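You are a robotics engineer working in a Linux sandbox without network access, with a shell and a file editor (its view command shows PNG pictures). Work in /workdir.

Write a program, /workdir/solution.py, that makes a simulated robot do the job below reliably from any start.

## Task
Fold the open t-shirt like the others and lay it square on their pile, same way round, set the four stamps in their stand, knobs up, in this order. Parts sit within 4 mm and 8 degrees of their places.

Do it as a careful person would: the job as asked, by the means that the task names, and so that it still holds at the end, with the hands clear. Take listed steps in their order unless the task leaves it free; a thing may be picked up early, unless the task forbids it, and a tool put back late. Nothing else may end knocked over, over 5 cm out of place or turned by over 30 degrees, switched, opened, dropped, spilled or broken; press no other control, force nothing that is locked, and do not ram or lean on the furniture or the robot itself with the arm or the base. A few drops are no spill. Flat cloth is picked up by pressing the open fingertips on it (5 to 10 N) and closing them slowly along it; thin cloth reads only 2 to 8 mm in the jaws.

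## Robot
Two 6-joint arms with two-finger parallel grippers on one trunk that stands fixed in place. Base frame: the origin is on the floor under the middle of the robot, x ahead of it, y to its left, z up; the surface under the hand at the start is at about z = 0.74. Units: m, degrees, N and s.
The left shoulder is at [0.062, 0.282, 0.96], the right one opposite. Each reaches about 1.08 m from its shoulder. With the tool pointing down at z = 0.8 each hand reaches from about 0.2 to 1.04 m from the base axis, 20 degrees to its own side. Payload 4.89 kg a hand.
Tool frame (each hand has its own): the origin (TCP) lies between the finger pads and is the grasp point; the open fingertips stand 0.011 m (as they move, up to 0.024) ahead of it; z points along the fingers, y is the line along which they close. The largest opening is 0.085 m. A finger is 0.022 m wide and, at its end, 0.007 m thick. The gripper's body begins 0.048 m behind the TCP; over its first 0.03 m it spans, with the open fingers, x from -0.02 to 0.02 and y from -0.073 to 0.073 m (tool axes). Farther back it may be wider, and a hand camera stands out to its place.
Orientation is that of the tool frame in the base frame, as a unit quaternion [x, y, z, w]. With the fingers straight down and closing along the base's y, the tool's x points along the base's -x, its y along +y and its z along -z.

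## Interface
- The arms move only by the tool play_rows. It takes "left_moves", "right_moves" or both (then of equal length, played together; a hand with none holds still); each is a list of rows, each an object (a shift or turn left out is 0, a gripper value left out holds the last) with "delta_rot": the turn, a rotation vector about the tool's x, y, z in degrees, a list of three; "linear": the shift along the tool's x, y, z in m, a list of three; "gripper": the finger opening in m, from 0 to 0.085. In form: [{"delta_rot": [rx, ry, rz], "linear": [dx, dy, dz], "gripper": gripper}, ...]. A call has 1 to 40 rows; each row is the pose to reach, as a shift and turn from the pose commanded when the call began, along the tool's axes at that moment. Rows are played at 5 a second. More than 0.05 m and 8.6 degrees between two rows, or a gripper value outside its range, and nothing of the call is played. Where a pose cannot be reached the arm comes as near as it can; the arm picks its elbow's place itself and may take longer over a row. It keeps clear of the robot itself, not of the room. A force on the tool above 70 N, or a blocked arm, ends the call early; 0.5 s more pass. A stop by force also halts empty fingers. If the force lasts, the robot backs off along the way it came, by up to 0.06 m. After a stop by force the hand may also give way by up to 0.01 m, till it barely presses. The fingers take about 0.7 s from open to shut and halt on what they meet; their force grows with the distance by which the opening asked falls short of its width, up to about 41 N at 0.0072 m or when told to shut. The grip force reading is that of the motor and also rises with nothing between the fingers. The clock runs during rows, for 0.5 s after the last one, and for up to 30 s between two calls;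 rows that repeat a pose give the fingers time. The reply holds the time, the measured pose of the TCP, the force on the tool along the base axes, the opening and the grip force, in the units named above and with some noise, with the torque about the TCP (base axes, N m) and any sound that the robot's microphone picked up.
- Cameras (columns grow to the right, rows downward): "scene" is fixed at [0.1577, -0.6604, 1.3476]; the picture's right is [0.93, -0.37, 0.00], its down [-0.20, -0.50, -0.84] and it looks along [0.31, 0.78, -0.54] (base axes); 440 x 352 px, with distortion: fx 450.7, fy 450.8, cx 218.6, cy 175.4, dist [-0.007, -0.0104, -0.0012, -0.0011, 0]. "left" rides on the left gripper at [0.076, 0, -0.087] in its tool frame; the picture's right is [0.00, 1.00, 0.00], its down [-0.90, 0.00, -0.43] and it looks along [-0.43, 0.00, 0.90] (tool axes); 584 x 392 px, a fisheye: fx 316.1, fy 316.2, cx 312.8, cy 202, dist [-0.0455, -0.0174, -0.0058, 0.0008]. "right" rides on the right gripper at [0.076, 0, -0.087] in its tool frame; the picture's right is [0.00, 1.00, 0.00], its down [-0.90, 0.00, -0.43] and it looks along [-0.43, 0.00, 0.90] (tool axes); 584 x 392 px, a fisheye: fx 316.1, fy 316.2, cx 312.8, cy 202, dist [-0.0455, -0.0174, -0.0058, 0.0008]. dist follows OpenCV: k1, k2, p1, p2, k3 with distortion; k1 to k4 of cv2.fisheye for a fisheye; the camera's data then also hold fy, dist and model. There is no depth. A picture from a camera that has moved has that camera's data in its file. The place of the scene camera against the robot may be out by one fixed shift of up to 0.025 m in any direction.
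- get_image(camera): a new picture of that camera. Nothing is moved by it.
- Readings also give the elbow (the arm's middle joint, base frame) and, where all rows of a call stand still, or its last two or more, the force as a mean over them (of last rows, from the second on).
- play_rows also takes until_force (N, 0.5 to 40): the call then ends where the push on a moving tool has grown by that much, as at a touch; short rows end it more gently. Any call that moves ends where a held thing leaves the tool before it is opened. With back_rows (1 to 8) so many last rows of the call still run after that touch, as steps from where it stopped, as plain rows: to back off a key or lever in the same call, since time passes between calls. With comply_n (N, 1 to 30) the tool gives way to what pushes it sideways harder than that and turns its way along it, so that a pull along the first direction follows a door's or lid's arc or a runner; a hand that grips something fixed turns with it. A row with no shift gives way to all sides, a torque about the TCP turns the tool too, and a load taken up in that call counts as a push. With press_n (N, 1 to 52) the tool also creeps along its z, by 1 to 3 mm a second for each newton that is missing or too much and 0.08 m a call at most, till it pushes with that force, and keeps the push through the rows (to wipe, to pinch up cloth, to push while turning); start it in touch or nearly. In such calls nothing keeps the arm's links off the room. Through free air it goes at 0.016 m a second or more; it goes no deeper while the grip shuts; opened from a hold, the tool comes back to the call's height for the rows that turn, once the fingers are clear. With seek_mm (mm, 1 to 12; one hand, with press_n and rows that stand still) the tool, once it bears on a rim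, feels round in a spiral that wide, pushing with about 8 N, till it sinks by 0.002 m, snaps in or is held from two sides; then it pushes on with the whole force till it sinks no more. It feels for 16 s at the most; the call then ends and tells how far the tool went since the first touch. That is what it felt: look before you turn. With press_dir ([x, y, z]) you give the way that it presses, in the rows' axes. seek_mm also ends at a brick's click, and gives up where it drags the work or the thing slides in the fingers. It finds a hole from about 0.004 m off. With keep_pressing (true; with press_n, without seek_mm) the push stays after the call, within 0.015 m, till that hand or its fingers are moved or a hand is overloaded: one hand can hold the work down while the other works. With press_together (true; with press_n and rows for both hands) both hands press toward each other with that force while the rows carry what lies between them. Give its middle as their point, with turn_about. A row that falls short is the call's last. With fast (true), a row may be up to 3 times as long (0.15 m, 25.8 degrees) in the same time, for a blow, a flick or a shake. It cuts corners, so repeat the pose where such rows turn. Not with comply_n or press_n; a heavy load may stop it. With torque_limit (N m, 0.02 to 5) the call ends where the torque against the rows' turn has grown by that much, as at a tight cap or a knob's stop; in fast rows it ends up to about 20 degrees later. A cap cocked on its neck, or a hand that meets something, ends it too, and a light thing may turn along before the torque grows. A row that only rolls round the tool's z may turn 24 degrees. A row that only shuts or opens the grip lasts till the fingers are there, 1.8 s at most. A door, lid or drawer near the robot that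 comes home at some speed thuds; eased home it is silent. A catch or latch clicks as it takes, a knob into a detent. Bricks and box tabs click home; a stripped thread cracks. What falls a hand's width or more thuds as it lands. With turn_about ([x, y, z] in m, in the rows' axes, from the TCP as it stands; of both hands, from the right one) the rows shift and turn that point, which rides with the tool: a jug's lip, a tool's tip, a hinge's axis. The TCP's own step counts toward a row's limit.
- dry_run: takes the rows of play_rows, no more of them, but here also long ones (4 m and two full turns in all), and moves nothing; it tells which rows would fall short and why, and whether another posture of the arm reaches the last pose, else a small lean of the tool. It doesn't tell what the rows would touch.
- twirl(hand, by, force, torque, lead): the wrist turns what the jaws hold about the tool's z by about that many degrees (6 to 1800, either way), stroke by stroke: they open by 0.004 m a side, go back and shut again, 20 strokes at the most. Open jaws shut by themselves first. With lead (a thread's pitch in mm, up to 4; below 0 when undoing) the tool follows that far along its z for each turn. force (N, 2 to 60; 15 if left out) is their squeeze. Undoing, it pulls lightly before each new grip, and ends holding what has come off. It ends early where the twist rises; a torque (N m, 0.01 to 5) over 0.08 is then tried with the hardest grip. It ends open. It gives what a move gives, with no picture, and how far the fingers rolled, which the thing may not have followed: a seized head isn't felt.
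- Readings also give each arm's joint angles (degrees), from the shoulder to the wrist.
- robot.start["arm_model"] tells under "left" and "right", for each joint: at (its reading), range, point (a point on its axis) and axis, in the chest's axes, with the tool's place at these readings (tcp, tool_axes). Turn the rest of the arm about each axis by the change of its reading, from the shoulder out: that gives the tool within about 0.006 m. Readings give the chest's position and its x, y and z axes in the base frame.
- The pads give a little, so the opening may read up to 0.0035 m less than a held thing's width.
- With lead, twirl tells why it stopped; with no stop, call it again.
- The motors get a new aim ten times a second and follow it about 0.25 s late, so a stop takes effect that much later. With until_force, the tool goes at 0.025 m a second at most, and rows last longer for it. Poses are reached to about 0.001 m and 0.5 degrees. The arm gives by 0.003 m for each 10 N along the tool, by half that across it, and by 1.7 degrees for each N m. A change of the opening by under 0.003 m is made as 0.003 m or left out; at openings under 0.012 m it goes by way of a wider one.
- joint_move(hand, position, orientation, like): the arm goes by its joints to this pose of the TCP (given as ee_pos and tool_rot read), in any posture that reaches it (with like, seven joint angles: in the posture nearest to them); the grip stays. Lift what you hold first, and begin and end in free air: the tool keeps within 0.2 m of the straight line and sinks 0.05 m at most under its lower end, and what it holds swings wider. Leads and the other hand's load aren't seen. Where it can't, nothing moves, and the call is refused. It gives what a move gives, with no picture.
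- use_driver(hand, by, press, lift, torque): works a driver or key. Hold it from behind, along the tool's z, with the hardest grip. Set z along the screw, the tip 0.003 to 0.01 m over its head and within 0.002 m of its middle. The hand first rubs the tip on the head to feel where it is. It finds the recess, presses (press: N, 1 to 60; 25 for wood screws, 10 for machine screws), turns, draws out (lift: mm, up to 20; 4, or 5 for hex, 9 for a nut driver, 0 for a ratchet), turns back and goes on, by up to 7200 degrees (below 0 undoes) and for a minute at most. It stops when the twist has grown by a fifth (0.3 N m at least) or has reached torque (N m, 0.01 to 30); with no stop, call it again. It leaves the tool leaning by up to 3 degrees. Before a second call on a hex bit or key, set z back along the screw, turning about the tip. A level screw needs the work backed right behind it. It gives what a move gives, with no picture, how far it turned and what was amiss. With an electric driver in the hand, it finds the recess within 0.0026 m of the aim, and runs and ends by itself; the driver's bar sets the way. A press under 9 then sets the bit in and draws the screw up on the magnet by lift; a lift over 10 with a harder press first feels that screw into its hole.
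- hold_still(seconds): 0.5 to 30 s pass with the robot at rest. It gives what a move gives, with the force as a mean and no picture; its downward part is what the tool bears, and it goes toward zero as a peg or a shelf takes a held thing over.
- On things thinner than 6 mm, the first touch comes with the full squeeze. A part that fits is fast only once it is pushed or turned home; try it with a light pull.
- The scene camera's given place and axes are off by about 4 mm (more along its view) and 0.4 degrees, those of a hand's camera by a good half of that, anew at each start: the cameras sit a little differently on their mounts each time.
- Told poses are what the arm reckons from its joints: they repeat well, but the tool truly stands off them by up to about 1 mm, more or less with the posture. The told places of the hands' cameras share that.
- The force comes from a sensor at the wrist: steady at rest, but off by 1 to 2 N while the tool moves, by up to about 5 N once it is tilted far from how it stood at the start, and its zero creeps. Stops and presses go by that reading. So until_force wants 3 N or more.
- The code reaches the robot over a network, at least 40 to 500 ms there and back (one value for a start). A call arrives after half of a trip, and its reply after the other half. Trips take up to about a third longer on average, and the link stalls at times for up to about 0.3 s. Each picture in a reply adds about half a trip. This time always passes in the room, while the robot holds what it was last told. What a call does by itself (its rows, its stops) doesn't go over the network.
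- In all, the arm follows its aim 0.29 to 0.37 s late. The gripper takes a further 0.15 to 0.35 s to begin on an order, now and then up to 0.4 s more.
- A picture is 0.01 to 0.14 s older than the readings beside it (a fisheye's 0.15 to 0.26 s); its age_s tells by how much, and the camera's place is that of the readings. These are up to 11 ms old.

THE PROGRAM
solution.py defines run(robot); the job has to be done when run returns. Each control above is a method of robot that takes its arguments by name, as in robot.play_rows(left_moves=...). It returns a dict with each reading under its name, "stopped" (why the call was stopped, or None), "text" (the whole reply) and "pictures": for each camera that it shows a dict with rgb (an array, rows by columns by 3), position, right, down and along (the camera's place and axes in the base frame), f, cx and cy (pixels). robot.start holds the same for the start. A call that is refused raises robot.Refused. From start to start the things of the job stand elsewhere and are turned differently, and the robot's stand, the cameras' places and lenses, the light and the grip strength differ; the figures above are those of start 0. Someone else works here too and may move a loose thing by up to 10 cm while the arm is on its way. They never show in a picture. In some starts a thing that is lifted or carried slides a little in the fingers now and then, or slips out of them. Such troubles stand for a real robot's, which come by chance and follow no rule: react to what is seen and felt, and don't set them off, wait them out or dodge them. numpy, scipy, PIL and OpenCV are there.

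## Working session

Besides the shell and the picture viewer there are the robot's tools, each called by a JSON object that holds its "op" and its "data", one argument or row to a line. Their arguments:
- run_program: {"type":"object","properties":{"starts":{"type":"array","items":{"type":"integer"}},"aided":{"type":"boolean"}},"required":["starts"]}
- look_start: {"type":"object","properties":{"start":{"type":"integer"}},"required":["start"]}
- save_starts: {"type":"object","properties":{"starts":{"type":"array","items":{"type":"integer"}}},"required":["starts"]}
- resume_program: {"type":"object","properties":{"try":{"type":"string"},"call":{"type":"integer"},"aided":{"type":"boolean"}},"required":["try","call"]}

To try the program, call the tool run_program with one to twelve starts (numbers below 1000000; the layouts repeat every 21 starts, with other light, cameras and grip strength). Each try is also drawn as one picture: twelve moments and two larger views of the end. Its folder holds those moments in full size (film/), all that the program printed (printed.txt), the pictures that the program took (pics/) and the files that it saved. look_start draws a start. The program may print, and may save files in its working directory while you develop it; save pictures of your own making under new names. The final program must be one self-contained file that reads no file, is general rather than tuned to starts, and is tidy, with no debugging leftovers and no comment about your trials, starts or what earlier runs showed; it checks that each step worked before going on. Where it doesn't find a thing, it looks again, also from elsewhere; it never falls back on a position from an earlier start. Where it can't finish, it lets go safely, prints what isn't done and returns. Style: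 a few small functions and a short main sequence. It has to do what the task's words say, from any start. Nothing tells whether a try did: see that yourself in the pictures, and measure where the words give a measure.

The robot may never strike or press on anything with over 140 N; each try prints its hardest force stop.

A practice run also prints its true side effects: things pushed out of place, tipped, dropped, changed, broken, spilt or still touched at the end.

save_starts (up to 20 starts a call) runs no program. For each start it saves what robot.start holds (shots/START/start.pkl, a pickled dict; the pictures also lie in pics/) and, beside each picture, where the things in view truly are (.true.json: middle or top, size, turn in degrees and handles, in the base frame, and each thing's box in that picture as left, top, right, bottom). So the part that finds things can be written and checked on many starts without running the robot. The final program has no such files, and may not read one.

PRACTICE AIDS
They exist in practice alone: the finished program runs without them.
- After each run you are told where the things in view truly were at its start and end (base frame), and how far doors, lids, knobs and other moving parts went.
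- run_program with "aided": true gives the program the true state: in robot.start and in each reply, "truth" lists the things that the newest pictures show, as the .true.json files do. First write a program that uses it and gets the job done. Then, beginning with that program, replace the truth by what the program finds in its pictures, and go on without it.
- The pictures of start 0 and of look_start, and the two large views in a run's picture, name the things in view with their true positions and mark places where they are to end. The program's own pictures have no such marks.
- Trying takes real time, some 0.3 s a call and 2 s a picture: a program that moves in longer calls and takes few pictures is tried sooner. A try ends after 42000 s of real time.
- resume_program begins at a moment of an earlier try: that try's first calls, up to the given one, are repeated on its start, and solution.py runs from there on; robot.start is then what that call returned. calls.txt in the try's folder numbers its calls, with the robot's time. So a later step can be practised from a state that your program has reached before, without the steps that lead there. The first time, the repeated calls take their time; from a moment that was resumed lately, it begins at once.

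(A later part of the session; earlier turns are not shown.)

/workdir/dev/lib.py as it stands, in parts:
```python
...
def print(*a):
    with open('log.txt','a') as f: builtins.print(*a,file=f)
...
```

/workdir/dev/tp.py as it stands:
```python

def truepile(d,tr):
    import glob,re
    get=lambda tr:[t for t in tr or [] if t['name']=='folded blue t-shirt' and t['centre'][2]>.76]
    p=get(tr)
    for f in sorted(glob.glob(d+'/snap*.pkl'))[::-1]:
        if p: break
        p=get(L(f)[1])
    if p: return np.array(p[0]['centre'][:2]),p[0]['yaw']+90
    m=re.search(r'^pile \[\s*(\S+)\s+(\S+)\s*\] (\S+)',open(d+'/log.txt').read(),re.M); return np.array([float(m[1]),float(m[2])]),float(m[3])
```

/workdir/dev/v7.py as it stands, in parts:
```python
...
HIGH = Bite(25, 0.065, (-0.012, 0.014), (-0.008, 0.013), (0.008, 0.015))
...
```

View /workdir/out/m.png

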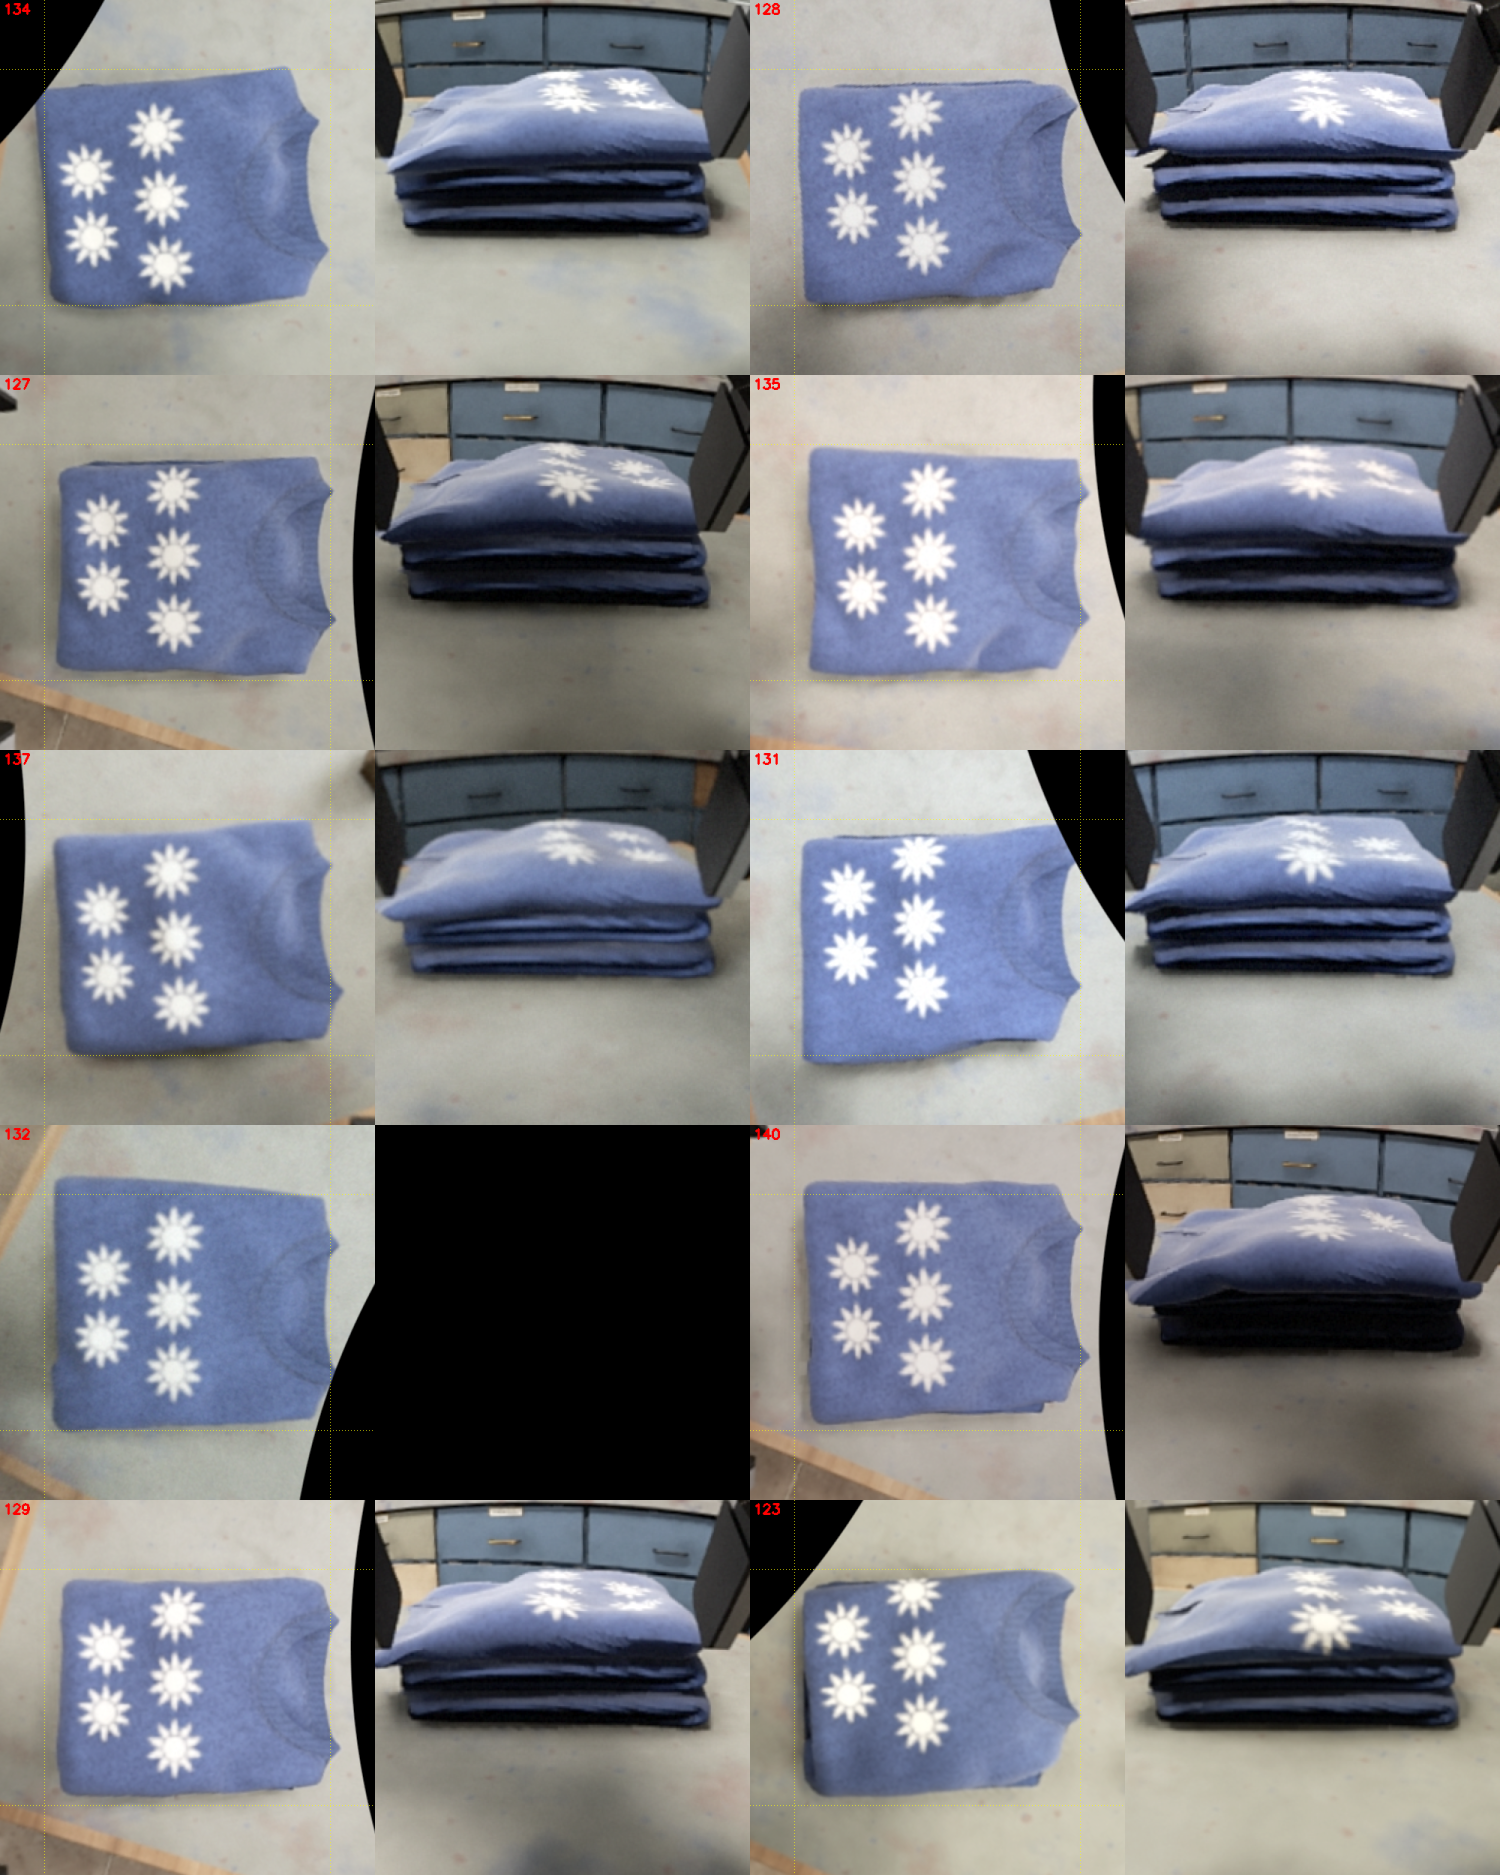

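```bash
cd /workdir; cat dev/tr.py; for b in 027 028 029; do echo == $b; python3 dev/tr.py $b $(ls runs | grep ^${b}_start | sed 's/.*start//' | grep -v png) | grep cuffs; done
```

```text
# tr.py batch starts : true cuffs in the shirt frame (packet); neck, centre, box corners in the pile frame (end)
import sys,glob,pickle,re,numpy as np
np.set_printoptions(precision=3,suppress=True,linewidth=200)
def L(f): return pickle.load(open(f,'rb'))
def loc(p,o,h): a=np.radians(h); q=np.array(p)[:2]-o; return '(%d %d %d)'%(1000*(q@[np.cos(a),np.sin(a)]),1000*(q@[-np.sin(a),np.cos(a)]),1000*(p[2]-.74))
exec(open('/workdir/dev/tp.py').read())
for s in sys.argv[2:]:
    d=f'/workdir/runs/{sys.argv[1]}_start{s}'; lg=open(d+'/log.txt').read()
    m=re.search(r'^SHIRT \[\s*(\S+)\s+(\S+)\s*\] (\S+)',lg,re.M); o=np.array([float(m[1]),float(m[2].strip(']'))]); head=float(m[3])
    out=s; F=lambda t:sorted(glob.glob(f'{d}/snap*_{t}.pkl'))
    if F('packet'):
        t=[t for t in L(F('packet')[-1])[1] or [] if t['name']=='blue t-shirt']
        if t: out+=' cuffs '+''.join(loc(p,o,head) for p in t[0]['own_corners'][2:])+' neck '+loc(t[0]['neck'],o,head)+' box '+''.join(loc(p,o,head) for p in t[0]['corners'])+' top %d'%(1000*t[0]['top_z']-740)
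    e=F('fin') or F('end')
    if e:
        tr=L(e[-1])[1] or []; p=[t for t in tr if t['name']=='folded blue t-shirt']; t=[t for t in tr if t['name']=='blue t-shirt']
        if t:
            po,ph=truepile(d,tr); t=t[0]
            if np.cos(np.radians(ph-head))<0: ph+=180
            out+='\n    END c '+loc(t['centre'],po,ph)+' neck '+loc(t['neck'],po,ph)+' box '+''.join(loc(p,po,ph) for p in t['corners'])+' tip '+loc(t['own_corners'][3],po,ph)+' top %d'%(1000*t['top_z']-740)
    print(out)
== 027
63 cuffs (99 -45 22)(112 66 30) neck (202 0 2) box (-19 -69 14)(197 -81 7)(199 88 9)(-18 96 24) top 42
65 cuffs (101 -44 21)(106 75 35) neck (203 -4 2) box (-20 -77 18)(204 -76 3)(197 86 6)(-21 93 19) top 47
66 cuffs (101 -39 26)(115 52 40) neck (200 -5 2) box (-23 -76 13)(196 -83 9)(191 91 11)(-21 93 20) top 51
67 cuffs (110 -34 24)(119 48 36) neck (198 -4 2) box (-14 -76 33)(194 -85 4)(187 96 6)(-15 85 14) top 66
70 cuffs (100 -42 25)(105 61 34) neck (201 -4 2) box (-22 -76 14)(197 -82 8)(195 88 5)(-22 88 10) top 49
71 cuffs (102 -37 27)(121 55 36) neck (204 -2 2) box (-20 -73 17)(200 -79 10)(194 94 11)(-21 93 22) top 47
74 cuffs (101 -45 23)(121 43 35) neck (201 -4 2) box (-21 -70 18)(199 -76 2)(197 86 6)(-20 89 25) top 42
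75 cuffs (105 -39 26)(104 72 33) neck (199 -9 2) box (-22 -73 21)(199 -81 2)(191 88 12)(-23 84 10) top 57
76 cuffs (103 -37 26)(107 68 38) neck (201 -5 2) box (-21 -75 17)(198 -82 8)(192 93 10)(-21 87 10) top 54
80 cuffs (98 -34 29)(101 67 35) neck (198 -6 2) box (-24 -82 12)(199 -78 2)(190 91 11)(-23 90 19) top 51
81 cuffs (111 -45 26)(128 54 35) neck (204 1 2) box (-7 -64 21)(205 -70 1)(204 83 4)(-17 84 9) top 52
83 cuffs (101 -39 30)(102 68 37) neck (200 -10 2) box (-22 -79 19)(200 -81 5)(192 87 11)(-21 86 20) top 51
== 028
102 cuffs (113 -59 35)(130 32 40) neck (204 0 2) box (-18 -71 12)(196 -86 10)(207 72 3)(-16 70 21) top 52
84 cuffs (95 -58 30)(109 54 34) neck (202 -2 2) box (-18 -74 14)(199 -84 3)(206 69 3)(-18 73 26) top 52
85 cuffs (103 1 28)(122 29 54) neck (198 -10 2) box (-23 -72 9)(198 -83 3)(197 70 7)(-21 65 14) top 56
86 cuffs (98 -52 34)(114 56 40) neck (204 -5 2) box (-20 -75 25)(200 -87 1)(204 74 8)(-17 78 10) top 44
87 cuffs (94 -57 26)(112 49 33) neck (205 -4 2) box (-21 -84 19)(200 -85 3)(203 75 8)(-19 84 20) top 44
88 cuffs (94 -56 30)(121 32 38) neck (197 -2 2) box (-17 -77 11)(190 -89 12)(195 75 11)(-23 69 17) top 58
89 cuffs (96 -52 28)(102 53 32) neck (200 -5 2) box (-23 -80 7)(195 -87 6)(195 81 10)(-22 78 29) top 47
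92 cuffs (99 -49 35)(116 49 31) neck (200 -4 2) box (-20 -71 26)(192 -92 9)(199 75 7)(-20 71 14) top 48
93 cuffs (96 -43 31)(111 35 53) neck (199 -9 2) box (-21 -75 19)(199 -80 5)(195 81 5)(-21 84 23) top 54
94 cuffs (104 -53 38)(125 14 46) neck (199 -8 2) box (-21 -71 9)(195 -87 7)(198 70 9)(-21 69 10) top 51
95 cuffs (120 -66 31)(119 43 35) neck (203 -1 2) box (-19 -77 17)(195 -91 7)(203 75 11)(-18 70 9) top 50
99 cuffs (112 -57 30)(103 55 38) neck (205 -1 2) box (-21 -79 17)(200 -83 4)(203 79 4)(-17 80 10) top 43
== 029
105 cuffs (95 -44 32)(120 54 36) neck (203 -1 2) box (-20 -73 13)(203 -73 2)(202 79 5)(-19 81 9) top 48
106 cuffs (107 -54 29)(107 61 39) neck (200 -5 2) box (-22 -73 15)(200 -77 2)(196 81 11)(-21 76 9) top 47
107 cuffs (98 -49 37)(110 38 36) neck (202 -5 2) box (-22 -84 7)(198 -84 7)(201 76 4)(-22 82 18) top 45
108 cuffs (100 6 30)(117 82 31) neck (203 -2 2) box (-21 -67 7)(203 -74 4)(202 78 4)(-20 85 19) top 44
109 cuffs (101 -48 34)(109 74 33) neck (201 -4 2) box (-22 -72 18)(201 -76 2)(197 82 10)(-21 78 10) top 44
110 cuffs (104 8 34)(118 63 39) neck (200 0 2) box (-23 -72 10)(196 -81 4)(203 71 5)(-21 74 17) top 46
111 cuffs (104 -42 25)(105 83 23) neck (197 -6 2) box (-17 -71 29)(196 -78 6)(196 74 4)(-21 70 13) top 61
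112 cuffs (100 -45 37)(118 49 38) neck (203 -5 2) box (-22 -69 8)(203 -77 3)(202 77 5)(-20 85 19) top 46
113 cuffs (96 -46 30)(111 57 36) neck (204 -2 2) box (-21 -75 10)(203 -75 2)(203 78 5)(-18 89 17) top 47
114 cuffs (95 -43 29)(120 62 37) neck (199 -4 2) box (-15 -69 13)(199 -76 3)(193 83 11)(-20 78 29) top 49
116 cuffs (98 -47 35)(101 60 38) neck (202 -2 2) box (-22 -77 8)(202 -74 1)(201 79 4)(-20 79 8) top 48
120 cuffs (87 -37 29)(109 72 39) neck (202 -3 2) box (-20 -71 14)(201 -76 3)(202 77 6)(-18 83 21) top 45
```

```bash
cd /workdir; python3 - <<'E'
import pickle,glob
for s in (134,128,127,135,132):
    f=sorted(glob.glob(f'runs/030_start{s}/snap*_fin.pkl'))[-1]
    c,tr=pickle.load(open(f,'rb'))
    for t in tr:
        if 't-shirt' in t['name']: print(s,{k:v for k,v in t.items() if k not in('box',)})
E
ls runs/030_start134 runs/030_start134/pics | head -80; cat dev/t8.py; cat dev/st2.py | head -30
```

```text
134 {'name': 'blue t-shirt', 'centre': [0.422, -0.615, 0.794], 'corners': [[0.353, -0.712, 0.795], [0.552, -0.678, 0.787], [0.504, -0.498, 0.791], [0.309, -0.558, 0.799]], 'top_z': 0.814, 'own_corners': [[0.375, -0.572, 0.797], [0.375, -0.645, 0.79], [0.438, -0.556, 0.788], [0.465, -0.653, 0.783]], 'lies_open': 0.27, 'neck': [0.54, -0.59, 0.783]}
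128 {'name': 'blue t-shirt', 'centre': [0.754, 0.532, 0.794], 'corners': [[0.665, 0.635, 0.789], [0.608, 0.492, 0.783], [0.83, 0.431, 0.795], [0.862, 0.597, 0.801]], 'top_z': 0.815, 'own_corners': [[0.788, 0.484, 0.791], [0.803, 0.538, 0.788], [0.717, 0.492, 0.789], [0.729, 0.578, 0.782]], 'lies_open': 0.27, 'neck': [0.633, 0.542, 0.783]}
128 {'name': 'folded blue t-shirt', 'centre': [0.739, 0.531, 0.771], 'size': [0.189, 0.229, 0.021], 'yaw': 77.0, 'tilt': 0, 'foot_top_z': [0.761, 0.782]}
128 {'name': 'folded blue t-shirt', 'centre': [0.741, 0.53, 0.75], 'size': [0.189, 0.229, 0.021], 'yaw': 75.0, 'tilt': 0, 'foot_top_z': [0.738, 0.762]}
127 {'name': 'blue t-shirt', 'centre': [0.756, 0.643, 0.795], 'corners': [[0.824, 0.749, 0.795], [0.63, 0.695, 0.792], [0.676, 0.522, 0.789], [0.868, 0.604, 0.801]], 'top_z': 0.817, 'own_corners': [[0.809, 0.613, 0.791], [0.798, 0.667, 0.788], [0.737, 0.582, 0.797], [0.706, 0.697, 0.783]], 'lies_open': 0.26, 'neck': [0.647, 0.598, 0.783]}
127 {'name': 'folded blue t-shirt', 'centre': [0.746, 0.638, 0.771], 'size': [0.189, 0.229, 0.021], 'yaw': 108.0, 'tilt': 0, 'foot_top_z': [0.761, 0.782]}
127 {'name': 'folded blue t-shirt', 'centre': [0.748, 0.631, 0.75], 'size': [0.189, 0.229, 0.021], 'yaw': 105.0, 'tilt': 0, 'foot_top_z': [0.738, 0.762]}
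135 {'name': 'blue t-shirt', 'centre': [0.788, 0.655, 0.794], 'corners': [[0.87, 0.753, 0.8], [0.67, 0.729, 0.789], [0.679, 0.556, 0.795], [0.894, 0.578, 0.795]], 'top_z': 0.814, 'own_corners': [[0.841, 0.605, 0.791], [0.838, 0.666, 0.791], [0.773, 0.628, 0.789], [0.742, 0.686, 0.783]], 'lies_open': 0.27, 'neck': [0.666, 0.632, 0.785]}
135 {'name': 'folded blue t-shirt', 'centre': [0.776, 0.655, 0.771], 'size': [0.189, 0.229, 0.021], 'yaw': 98.0, 'tilt': 0, 'foot_top_z': [0.761, 0.782]}
135 {'name': 'folded blue t-shirt', 'centre': [0.776, 0.647, 0.75], 'size': [0.189, 0.229, 0.021], 'yaw': 95.0, 'tilt': 0, 'foot_top_z': [0.738, 0.762]}
132 {'name': 'blue t-shirt', 'centre': [0.815, 0.497, 0.792], 'corners': [[0.848, 0.628, 0.791], [0.671, 0.529, 0.788], [0.746, 0.367, 0.792], [0.94, 0.453, 0.793]], 'top_z': 0.811, 'own_corners': [[0.872, 0.461, 0.792], [0.869, 0.526, 0.787], [0.822, 0.449, 0.789], [0.774, 0.526, 0.783]], 'lies_open': 0.29, 'neck': [0.701, 0.444, 0.782]}
132 {'name': 'folded blue t-shirt', 'centre': [0.801, 0.499, 0.771], 'size': [0.189, 0.229, 0.021], 'yaw': 117.0, 'tilt': 0, 'foot_top_z': [0.761, 0.782]}
132 {'name': 'folded blue t-shirt', 'centre': [0.805, 0.501, 0.75], 'size': [0.189, 0.229, 0.021], 'yaw': 115.0, 'tilt': 0, 'foot_top_z': [0.738, 0.762]}
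runs/030_start134:
calls.txt
film
film.png
log.txt
pics
printed.txt
snap01_look.pkl
snap02_look.pkl
snap03_look.pkl
snap04_flat.pkl
snap05_flat.pkl
snap06_half.pkl
snap07_half.pkl
snap08_half.pkl
snap09_half.pkl
snap10_half.pkl
snap11_pile.pkl
snap12_packet.pkl
snap13_under.pkl
snap14_grip.pkl
snap15_hang.pkl
snap16_pre.pkl
snap17_under.pkl
snap18_grip.pkl
snap19_one.pkl
snap20_under.pkl
snap21_grip.pkl
snap22_mid.pkl
snap23_fin.pkl
snap24_sidefin.pkl
solution.py

runs/030_start134/pics:
000_left.json
000_left.png
000_right.json
000_right.png
000_scene.json
000_scene.png
006_right.json
006_right.png
011_right.json
011_right.png
015_right.json
015_right.png
020_right.json
020_right.png
039_right.json
039_right.png
043_right.json
043_right.png
057_right.json
057_right.png
061_right.json
061_right.png
075_right.json
075_right.png
079_right.json
079_right.png
084_right.json
084_right.png
093_right.json
093_right.png
100_right.json
100_right.png
102_right.json
102_right.png
116_right.json
116_right.png
123_right.json
123_right.png
129_right.json
129_right.png
132_right.json
132_right.png
143_right.json
143_right.png
148_right.json
148_right.png
# offline smoke test of the shirt code against a stub robot that replays one picture
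import pickle,os,sys,json
D='/tmp/x_start'+(sys.argv+['3'])[1]; os.makedirs(D,exist_ok=True); os.chdir(D); open('log.txt','w')
exec(open('/workdir/solution.py').read())
class Stub:
    def __init__(s):
        s.start=pickle.load(open('/workdir/shots/3/start.pkl','rb')); s.r=dict(s.start); s.r['stopped']=None; s.r['t']=0
    def play_rows(s,**k):
        for h in ('left','right'):
            if h+'_moves' in k:
                row=k[h+'_moves'][-1]; R=Rotation.from_quat(s.r[h+'_tool_rot'])
                s.r[h+'_ee_pos']=list(np.array(s.r[h+'_ee_pos'])+R.apply(row['linear'])); s.r[h+'_tool_rot']=list((R*Rotation.from_rotvec(row['delta_rot'],degrees=True)).as_quat()); s.r[h+'_finger_gap']=.004; s.r[h+'_ee_pos']=[round(float(x),4) for x in s.r[h+'_ee_pos']]
        return dict(s.r)
    def dry_run(s,**k): return {'text':'ok'}
    def get_image(s,camera):
        if s.r[camera+'_ee_pos'][1]>.52: c=pickle.load(open('/workdir/runs/007_start17/snap01_pile.pkl','rb'))[0]
        else: c=s.start['pictures']['left']
        return {'pictures':{camera:c},'truth':[dict(name='folded blue t-shirt',centre=[.78,.65,.77],yaw=80)]}
fold_in_half=lambda *a:0; TRIES=1
_fs=fold_side
def fold_side(*a):
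    try: _fs(*a)
    except Trouble: pass
set_stamps=lambda *a:0
_o=outline
def outline(h,f,s,z):
    p=_o(h,f,s,z)
    return p-(0,.0) if TAG[0]=='pre' else p
run(Stub()); print(open('log.txt').read()[-4500:])
# st2.py batch starts... : half (2 looks merged) | after 1st sleeve | packet | fin (pile drawn) | side
import sys,glob,cv2,numpy as np,pickle,re
def view(c,o,head,hu,hv,z,res):
    a=np.radians(head); U=np.array([np.cos(a),np.sin(a)]); Vv=np.array([-U[1],U[0]])
    us=np.arange(-hu,hu,res); vs=np.arange(hv,-hv,-res)
    P=o+us[None,:,None]*U+vs[:,None,None]*Vv; P=np.dstack([P,np.full(P.shape[:2],z)])
    r=P-c['position']; x,y,d=(r@np.array(c[k]) for k in('right','down','along')); off=np.hypot(x,y)+1e-9; an=np.arctan2(off,d)
    s=an*np.polyval([*c['dist'][::-1],1],an**2)/off
    im=cv2.remap(c['rgb'],(c['cx']+c['f']*x*s).astype('f4'),(c['cy']+c['fy']*y*s).astype('f4'),cv2.INTER_LINEAR)
    return gam(im)
def L(f): return pickle.load(open(f,'rb'))
def gam(im): return (255*(im/255.)**.8).astype(np.uint8)
import os
exec(open('/workdir/dev/tp.py').read())
res=float(os.environ.get('RES',.001)); Hh=int(np.ceil(.3/res)); rows=[]
def fit(im,w=None):
    s=Hh/im.shape[0]; return cv2.resize(im,(w or int(im.shape[1]*s),Hh),interpolation=cv2.INTER_AREA)
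def grid(im,hu,hv,vs=(),us=()):
    for v in vs: y=int((hv-v)/res); im[y,::4]=(255,255,0)
    for u in us: x=int((hu+u)/res); im[::4,x]=(255,255,0)
    return im
for s in sys.argv[2:]:
    d=f'/workdir/runs/{sys.argv[1]}_start{s}'; lg=open(d+'/log.txt').read()
    m=re.search(r'^SHIRT \[\s*(\S+)\s+(\S+)\s*\] (\S+)',lg,re.M)
    o=np.array([float(m[1]),float(m[2].strip(']'))]); head=float(m[3]); a=np.radians(head); U=np.array([np.cos(a),np.sin(a)])
    F=lambda t:sorted(glob.glob(f'{d}/snap*_{t}.pkl'))
    blank=lambda w:np.zeros((Hh,int(w/res),3),np.uint8); r=[]
    st=F('half')
    if st:
        r.append(fit(grid(view(L(st[0])[0],o+.1*U,head,.17,.27,.75,res),.17,.27,(-.0945,.0945),(-.1,))))
```

```bash
cd /workdir
grep -h ^touch runs/02[6789]_*/log.txt runs/030_*/log.txt | sed 's/.*F \[\(.*\)\] gap.*/\1/' | awk -F, '{printf "%s ",$3}'; echo; grep -h ^pile runs/02[6789]_*/log.txt runs/030_*/log.txt | sed 's/.*\] \([^ ]*\) \([^ ]*\) \[.*/\2/' | awk '{printf "%.3f ",$1}'; echo; grep -h SHORT runs/02[6789]_*/log.txt runs/030_*/log.txt | cut -c1-200 | sed 's/SHORT [^]]*\]//' | cut -c1-90 | sed 's/[0-9.]\+/N/g' | sort | uniq -c | sort -rn | head; grep -h ^pat runs/030_start134/log.txt | cut -c1-120; cat runs/030_start134/printed.txt; head -c 600 runs/030_start134/calls.txt; grep -h "reach" runs/030_*/log.txt | wc -l
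```

```text
 2.1  0.1  -0.1  0.0  -0.1  -0.2  0.0  3.0  1.4  0.0  0.0  -0.5  1.2  0.2  0.1  0.1  0.2  4.7  -0.1  0.1  0.0  -0.4  0.1  0.8  -0.1  2.5  -0.3  -0.7  -0.1  0.2  0.2  3.0  -0.2  0.6  0.3  -0.7  0.3  0.1  0.8  0.6  0.8  0.6  0.0  -0.1  2.1  -0.4  0.0  3.2  -0.5  3.0  1.9  2.8  0.0  1.1  0.3  0.0  1.7  0.2  0.2  0.2 
0.041 0.042 0.041 0.042 0.041 0.041 0.041 0.041 0.041 0.041 0.042 0.041 0.040 0.042 0.041 0.042 0.042 0.042 0.042 0.042 0.042 0.042 0.042 0.042 0.042 0.041 0.042 0.042 0.042 0.042 0.040 0.042 0.042 0.042 0.041 0.041 0.042 0.042 0.042 0.042 0.042 0.042 0.041 0.042 0.041 0.040 0.041 0.042 0.041 0.042 0.043 0.042 0.042 0.043 0.042 0.042 0.043 0.041 0.042 0.042 
    110  t: N right joints allow a turn about the tool's z of: [N, -N] stopped in row 
    108  t: N left joints allow a turn about the tool's z of: [N, -N] stopped in row N
     17  t: N left joints allow a turn about the tool's z of: [N, -N] stopped in row N 
      9  t: N right joints allow a turn about the tool's z of: [N, -N] stopped in row N
pat t 161.4 p [0.4469, -0.6808, 0.8109] F [-1.4, 0.7, 11.9] gap 0.0614 gf 3.7 None
pat t 164.2 p [0.4394, -0.6328, 0.8106] F [-0.3, 0.8, 9.1] gap 0.0611 gf 2.4 None
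pat t 167.1 p [0.4305, -0.5855, 0.8103] F [-0.2, 0.3, 7.4] gap 0.0607 gf 1.9 None
pat t 170.0 p [0.4212, -0.5383, 0.8098] F [-2.0, 0.9, 9.1] gap 0.0611 gf 2.6 None
pat t 172.9 p [0.3558, -0.5508, 0.8107] F [0.0, 0.9, 8.2] gap 0.0607 gf 1.6 None
pat t 175.8 p [0.3649, -0.5986, 0.8099] F [0.7, 0.6, 7.1] gap 0.0607 gf 1.4 None
pat t 178.7 p [0.3737, -0.6456, 0.8102] F [0.8, 1.3, 7.2] gap 0.0607 gf 1.7 None
pat t 181.6 p [0.3826, -0.6929, 0.8111] F [0.9, 0.5, 8.5] gap 0.0611 gf 2.3 None
1 4.8 s play_rows
2 4.8 s dry_run
3 6.8 s play_rows
4 7.8 s play_rows
5 7.8 s get_image
6 8.8 s dry_run
7 12.4 s play_rows
8 13.4 s play_rows
9 13.4 s get_image
10 13.7 s dry_run
11 15.5 s play_rows
12 16.4 s play_rows
13 16.5 s get_image
14 16.8 s dry_run
15 20.2 s play_rows
16 21.1 s play_rows
17 21.2 s get_image
18 21.4 s dry_run
19 24.8 s play_rows
20 25.7 s play_rows
21 29.2 s play_rows
22 29.3 s dry_run
23 29.4 s dry_run
24 29.5 s dry_run
25 29.6 s dry_run
26 29.7 s dry_run
27 29.7 s dry_run
28 33.7 s play_rows
29 35.6 s play_rows
30 35.7 s dry_run
31 38.9 s play_rows
32 39.8 s play_rows29
```

```bash
cd /workdir; for f in runs/02[789]_*/log.txt runs/030_*/log.txt; do awk -v f=$f '/^SHORT/{ if (prev!~/^pat/) print f, "prev:", substr(prev,1,30), "|", substr($0,1,40), substr($0, index($0,"stopped"),110)} {prev=$0}' $f; done | cut -c1-260 | grep -v "push\|touch" | head -20; grep -h ^SHORT runs/030_start134/log.txt | head -3
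```

```text
runs/027_start63/log.txt prev:   sighting the pile [ 0.4609 - | SHORT 0.0345 0.2 [ 0.4609 -0.6228  0.768 stopped in row 3 (right hand): the force on the tool changed by as much as was asked; the commanded pose now l
runs/027_start63/log.txt prev: hole [0.5653 0.1209] [{'centre | SHORT 0.0028 0.3 [0.5654 0.1209 0.789 ]  stopped in row 1 (left hand): the force on the tool changed by as much as was asked; the commanded pose now li
runs/027_start63/log.txt prev: hole [0.5656 0.1769] [{'centre | SHORT 0.0028 0.1 [0.5658 0.1768 0.7892]  stopped in row 1 (left hand): the force on the tool changed by as much as was asked; the commanded pose now li
runs/027_start63/log.txt prev: hole [0.5654 0.2329] [{'centre | SHORT 0.0027 0.2 [0.5652 0.233  0.7888]  stopped in row 1 (left hand): the force on the tool changed by as much as was asked; the commanded pose now li
runs/027_start65/log.txt prev:   sighting the pile [0.7461 0. | SHORT 0.0366 0.2 [0.7461 0.5296 0.768 ]  stopped in row 3 (left hand): the force on the tool changed by as much as was asked; the commanded pose now li
runs/027_start65/log.txt prev: hole [ 0.6857 -0.1666] [{'cent | SHORT 0.0039 0.4 [ 0.6856 -0.1667  0.789 stopped in row 1 (right hand): the force on the tool changed by as much as was asked; the commanded pose now l
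runs/027_start66/log.txt prev:   sighting the pile [0.7931 0. | SHORT 0.0362 0.2 [0.7931 0.683  0.768 ]  stopped in row 3 (left hand): the force on the tool changed by as much as was asked; the commanded pose now li
runs/027_start66/log.txt prev: hole [ 0.6851 -0.2343] [{'cent | SHORT 0.0028 0.1 [ 0.6849 -0.2344  0.789 stopped in row 1 (right hand): the force on the tool changed by as much as was asked; the commanded pose now l
runs/027_start67/log.txt prev:   sighting the pile [0.7746 0. | SHORT 0.0371 0.3 [0.7746 0.4981 0.768 ]  stopped in row 3 (left hand): the force on the tool changed by as much as was asked; the commanded pose now li
runs/027_start67/log.txt prev: hole [ 0.6861 -0.3847] [{'cent | SHORT 0.0028 0.2 [ 0.6862 -0.3847  0.789 stopped in row 1 (right hand): the force on the tool changed by as much as was asked; the commanded pose now l
runs/027_start67/log.txt prev: hole [ 0.6864 -0.3288] [{'cent | SHORT 0.0028 0.1 [ 0.6865 -0.3288  0.789 stopped in row 1 (right hand): the force on the tool changed by as much as was asked; the commanded pose now l
runs/027_start67/log.txt prev: hole [ 0.6864 -0.2727] [{'cent | SHORT 0.0029 0.2 [ 0.686  -0.2728  0.789 stopped in row 1 (right hand): the force on the tool changed by as much as was asked; the commanded pose now l
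runs/027_start67/log.txt prev: hole [ 0.6867 -0.2166] [{'cent | SHORT 0.003 0.2 [ 0.6871 -0.2164  0.789  stopped in row 1 (right hand): the force on the tool changed by as much as was asked; the commanded pose now l
runs/027_start70/log.txt prev:   sighting the pile [0.8101 0. | SHORT 0.0367 0.4 [0.8101 0.5855 0.768 ]  stopped in row 3 (left hand): the force on the tool changed by as much as was asked; the commanded pose now li
runs/027_start70/log.txt prev: hole [ 0.6853 -0.2849] [{'cent | SHORT 0.0027 0.2 [ 0.6852 -0.285   0.788 stopped in row 1 (right hand): the force on the tool changed by as much as was asked; the commanded pose now l
runs/027_start70/log.txt prev: hole [ 0.6855 -0.1734] [{'cent | SHORT 0.0127 0.5 [ 0.6853 -0.1735  0.789 stopped in row 1 (right hand): the force on the tool changed by as much as was asked; the commanded pose now l
runs/027_start70/log.txt prev: lowered [0. 0.] [0.0005 0.     | SHORT 0.0126 0.5 [ 0.6868 -0.1735  0.789 stopped in row 1 (right hand): the force on the tool changed by as much as was asked; the commanded pose now l
runs/027_start70/log.txt prev: lowered [0.0015 0.    ] [0.001 | SHORT 0.013 0.3 [ 0.6861 -0.1722  0.7896 stopped in row 1 (right hand): the force on the tool changed by as much as was asked; the commanded pose now l
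runs/027_start70/log.txt prev: lowered [0.0008 0.0013] [0.000 | SHORT 0.0127 0.2 [ 0.6846 -0.1722  0.789 stopped in row 1 (right hand): the force on the tool changed by as much as was asked; the commanded pose now l
runs/027_start70/log.txt prev: lowered [-0.0007  0.0013] [-0. | SHORT 0.0125 0.3 [ 0.6838 -0.1735  0.789 stopped in row 1 (right hand): the force on the tool changed by as much as was asked; the commanded pose now l
SHORT 0.0362 0.2 [ 0.4299 -0.61    0.768 ] t: 94.8 right joints allow a turn about the tool's z of: [190.0, -150.0] stopped in row 3 (right hand): the force on the tool changed by as much as was asked; the commanded pose now lies on the row's line, as far along as the tool got
SHORT 0.0007 0.3 [ 0.448  -0.6798  0.8606] t: 162.5 right joints allow a turn about the tool's z of: [140.0, -200.0] stopped in row 2 (right hand): the held thing left the tool; the commanded pose is now the measured one
SHORT 0.001 0.3 [ 0.4217 -0.5382  0.8606] t: 171.2 right joints allow a turn about the tool's z of: [130.0, -210.0] stopped in row 2 (right hand): the held thing left the tool; the commanded pose is now the measured one
```

```bash
cd /workdir; for f in runs/02[789]_*/log.txt runs/030_*/log.txt; do awk -v f=$f '/^SHORT/ && !/as much as was asked/ { if (prev!~/^pat/) print f, "prev:", substr(prev,1,30), "|", substr($0,1,40), substr($0, index($0,"stopped"),80)} {prev=$0}' $f; done | cut -c1-220 | head -20; grep -h -B1 -A12 "^lowered" runs/027_start70/log.txt | cut -c1-100 | grep -v SHORT | sed -n 20,70p
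```

```text
   rim a loose stamp 0.23 [ 0.5173 -0.0665] 0.25 0.0203
  sighting a loose stamp [ 0.75 -0.2 ] 0.82 [ 0.906  -0.2735] -4.0
   rim a loose stamp 0.77 [ 0.9105 -0.274 ] 0.86 0.0229
stamp [ 0.9109 -0.2713] [{'centre': [0.911, -0.27, 0.763], 'yaw': 143.0, 'tilt': 0}]
knob t 276.5 p [0.9107, -0.2714, 0.7866] F [-0.5, 0.1, 0.0] gap 0.0252 gf 40.4 None
   rim a hole 0.36 [ 0.6835 -0.1753] 1.0 0.0233
--
lowered [0. 0.] [0.0005 0.     0.0097] 0.0252
lowered [0.0015 0.    ] [0.0012 0.0001 0.0096] 0.0252
lowered [0.0008 0.0013] [0.0007 0.0011 0.01  ] 0.0252
lowered [-0.0007  0.0013] [-0.0001  0.0014  0.0097] 0.0252
lowered [-0.0015  0.    ] [-0.001   0.0004  0.0095] 0.0252
lowered [-0.0008 -0.0013] [-0.0005 -0.0003  0.0094] 0.0252
lowered [ 0.0008 -0.0013] [ 0.001  -0.0019  0.0018] 0.0252
  sighting the stamp stand [ 0.682 -0.204] 0.8 [ 0.6805 -0.204 ] 91.0
   fill 0.79
   fill 0.56
   fill 0.45
   fill -0.85
  sighting a loose stamp [ 0.6805 -0.204 ] 0.47 [ 0.519 -0.084] -4.0
   rim a loose stamp 0.23 [ 0.5209 -0.0671] 0.21 0.0214
  sighting a loose stamp [ 0.75 -0.2 ] 0.38 [ 0.5495 -0.068 ] -4.0
  sighting a loose stamp [ 0.45 -0.2 ] 0.46 [ 0.4115 -0.26  ] -4.0
   rim a loose stamp 0.38 [ 0.4121 -0.2591] 0.35 0.024
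  sighting a loose stamp [ 0.75 -0.6 ] 0.34 [ 0.778  -0.4095] -4.0
  sighting a loose stamp [0.75 0.2 ] 0.78 [0.8765 0.    ] -4.0
--
hole [ 0.6829 -0.1173] [{'centre': [0.683, -0.2, 0.749], 'yaw': 91.0, 'tilt': 0}]
lowered [0. 0.] [ 0.0003  0.0001 -0.0002] 0.0255
  sighting the stamp stand [ 0.6805 -0.204 ] 0.78 [ 0.6805 -0.204 ] 90.5
   fill 0.78
   fill 0.56
   fill 0.44
   fill 0.33
END [{'centre': [0.682, -0.117, 0.769], 'yaw': 153.0, 'tilt': 0}, {'centre': [0.685, -0.285, 0.769],
```

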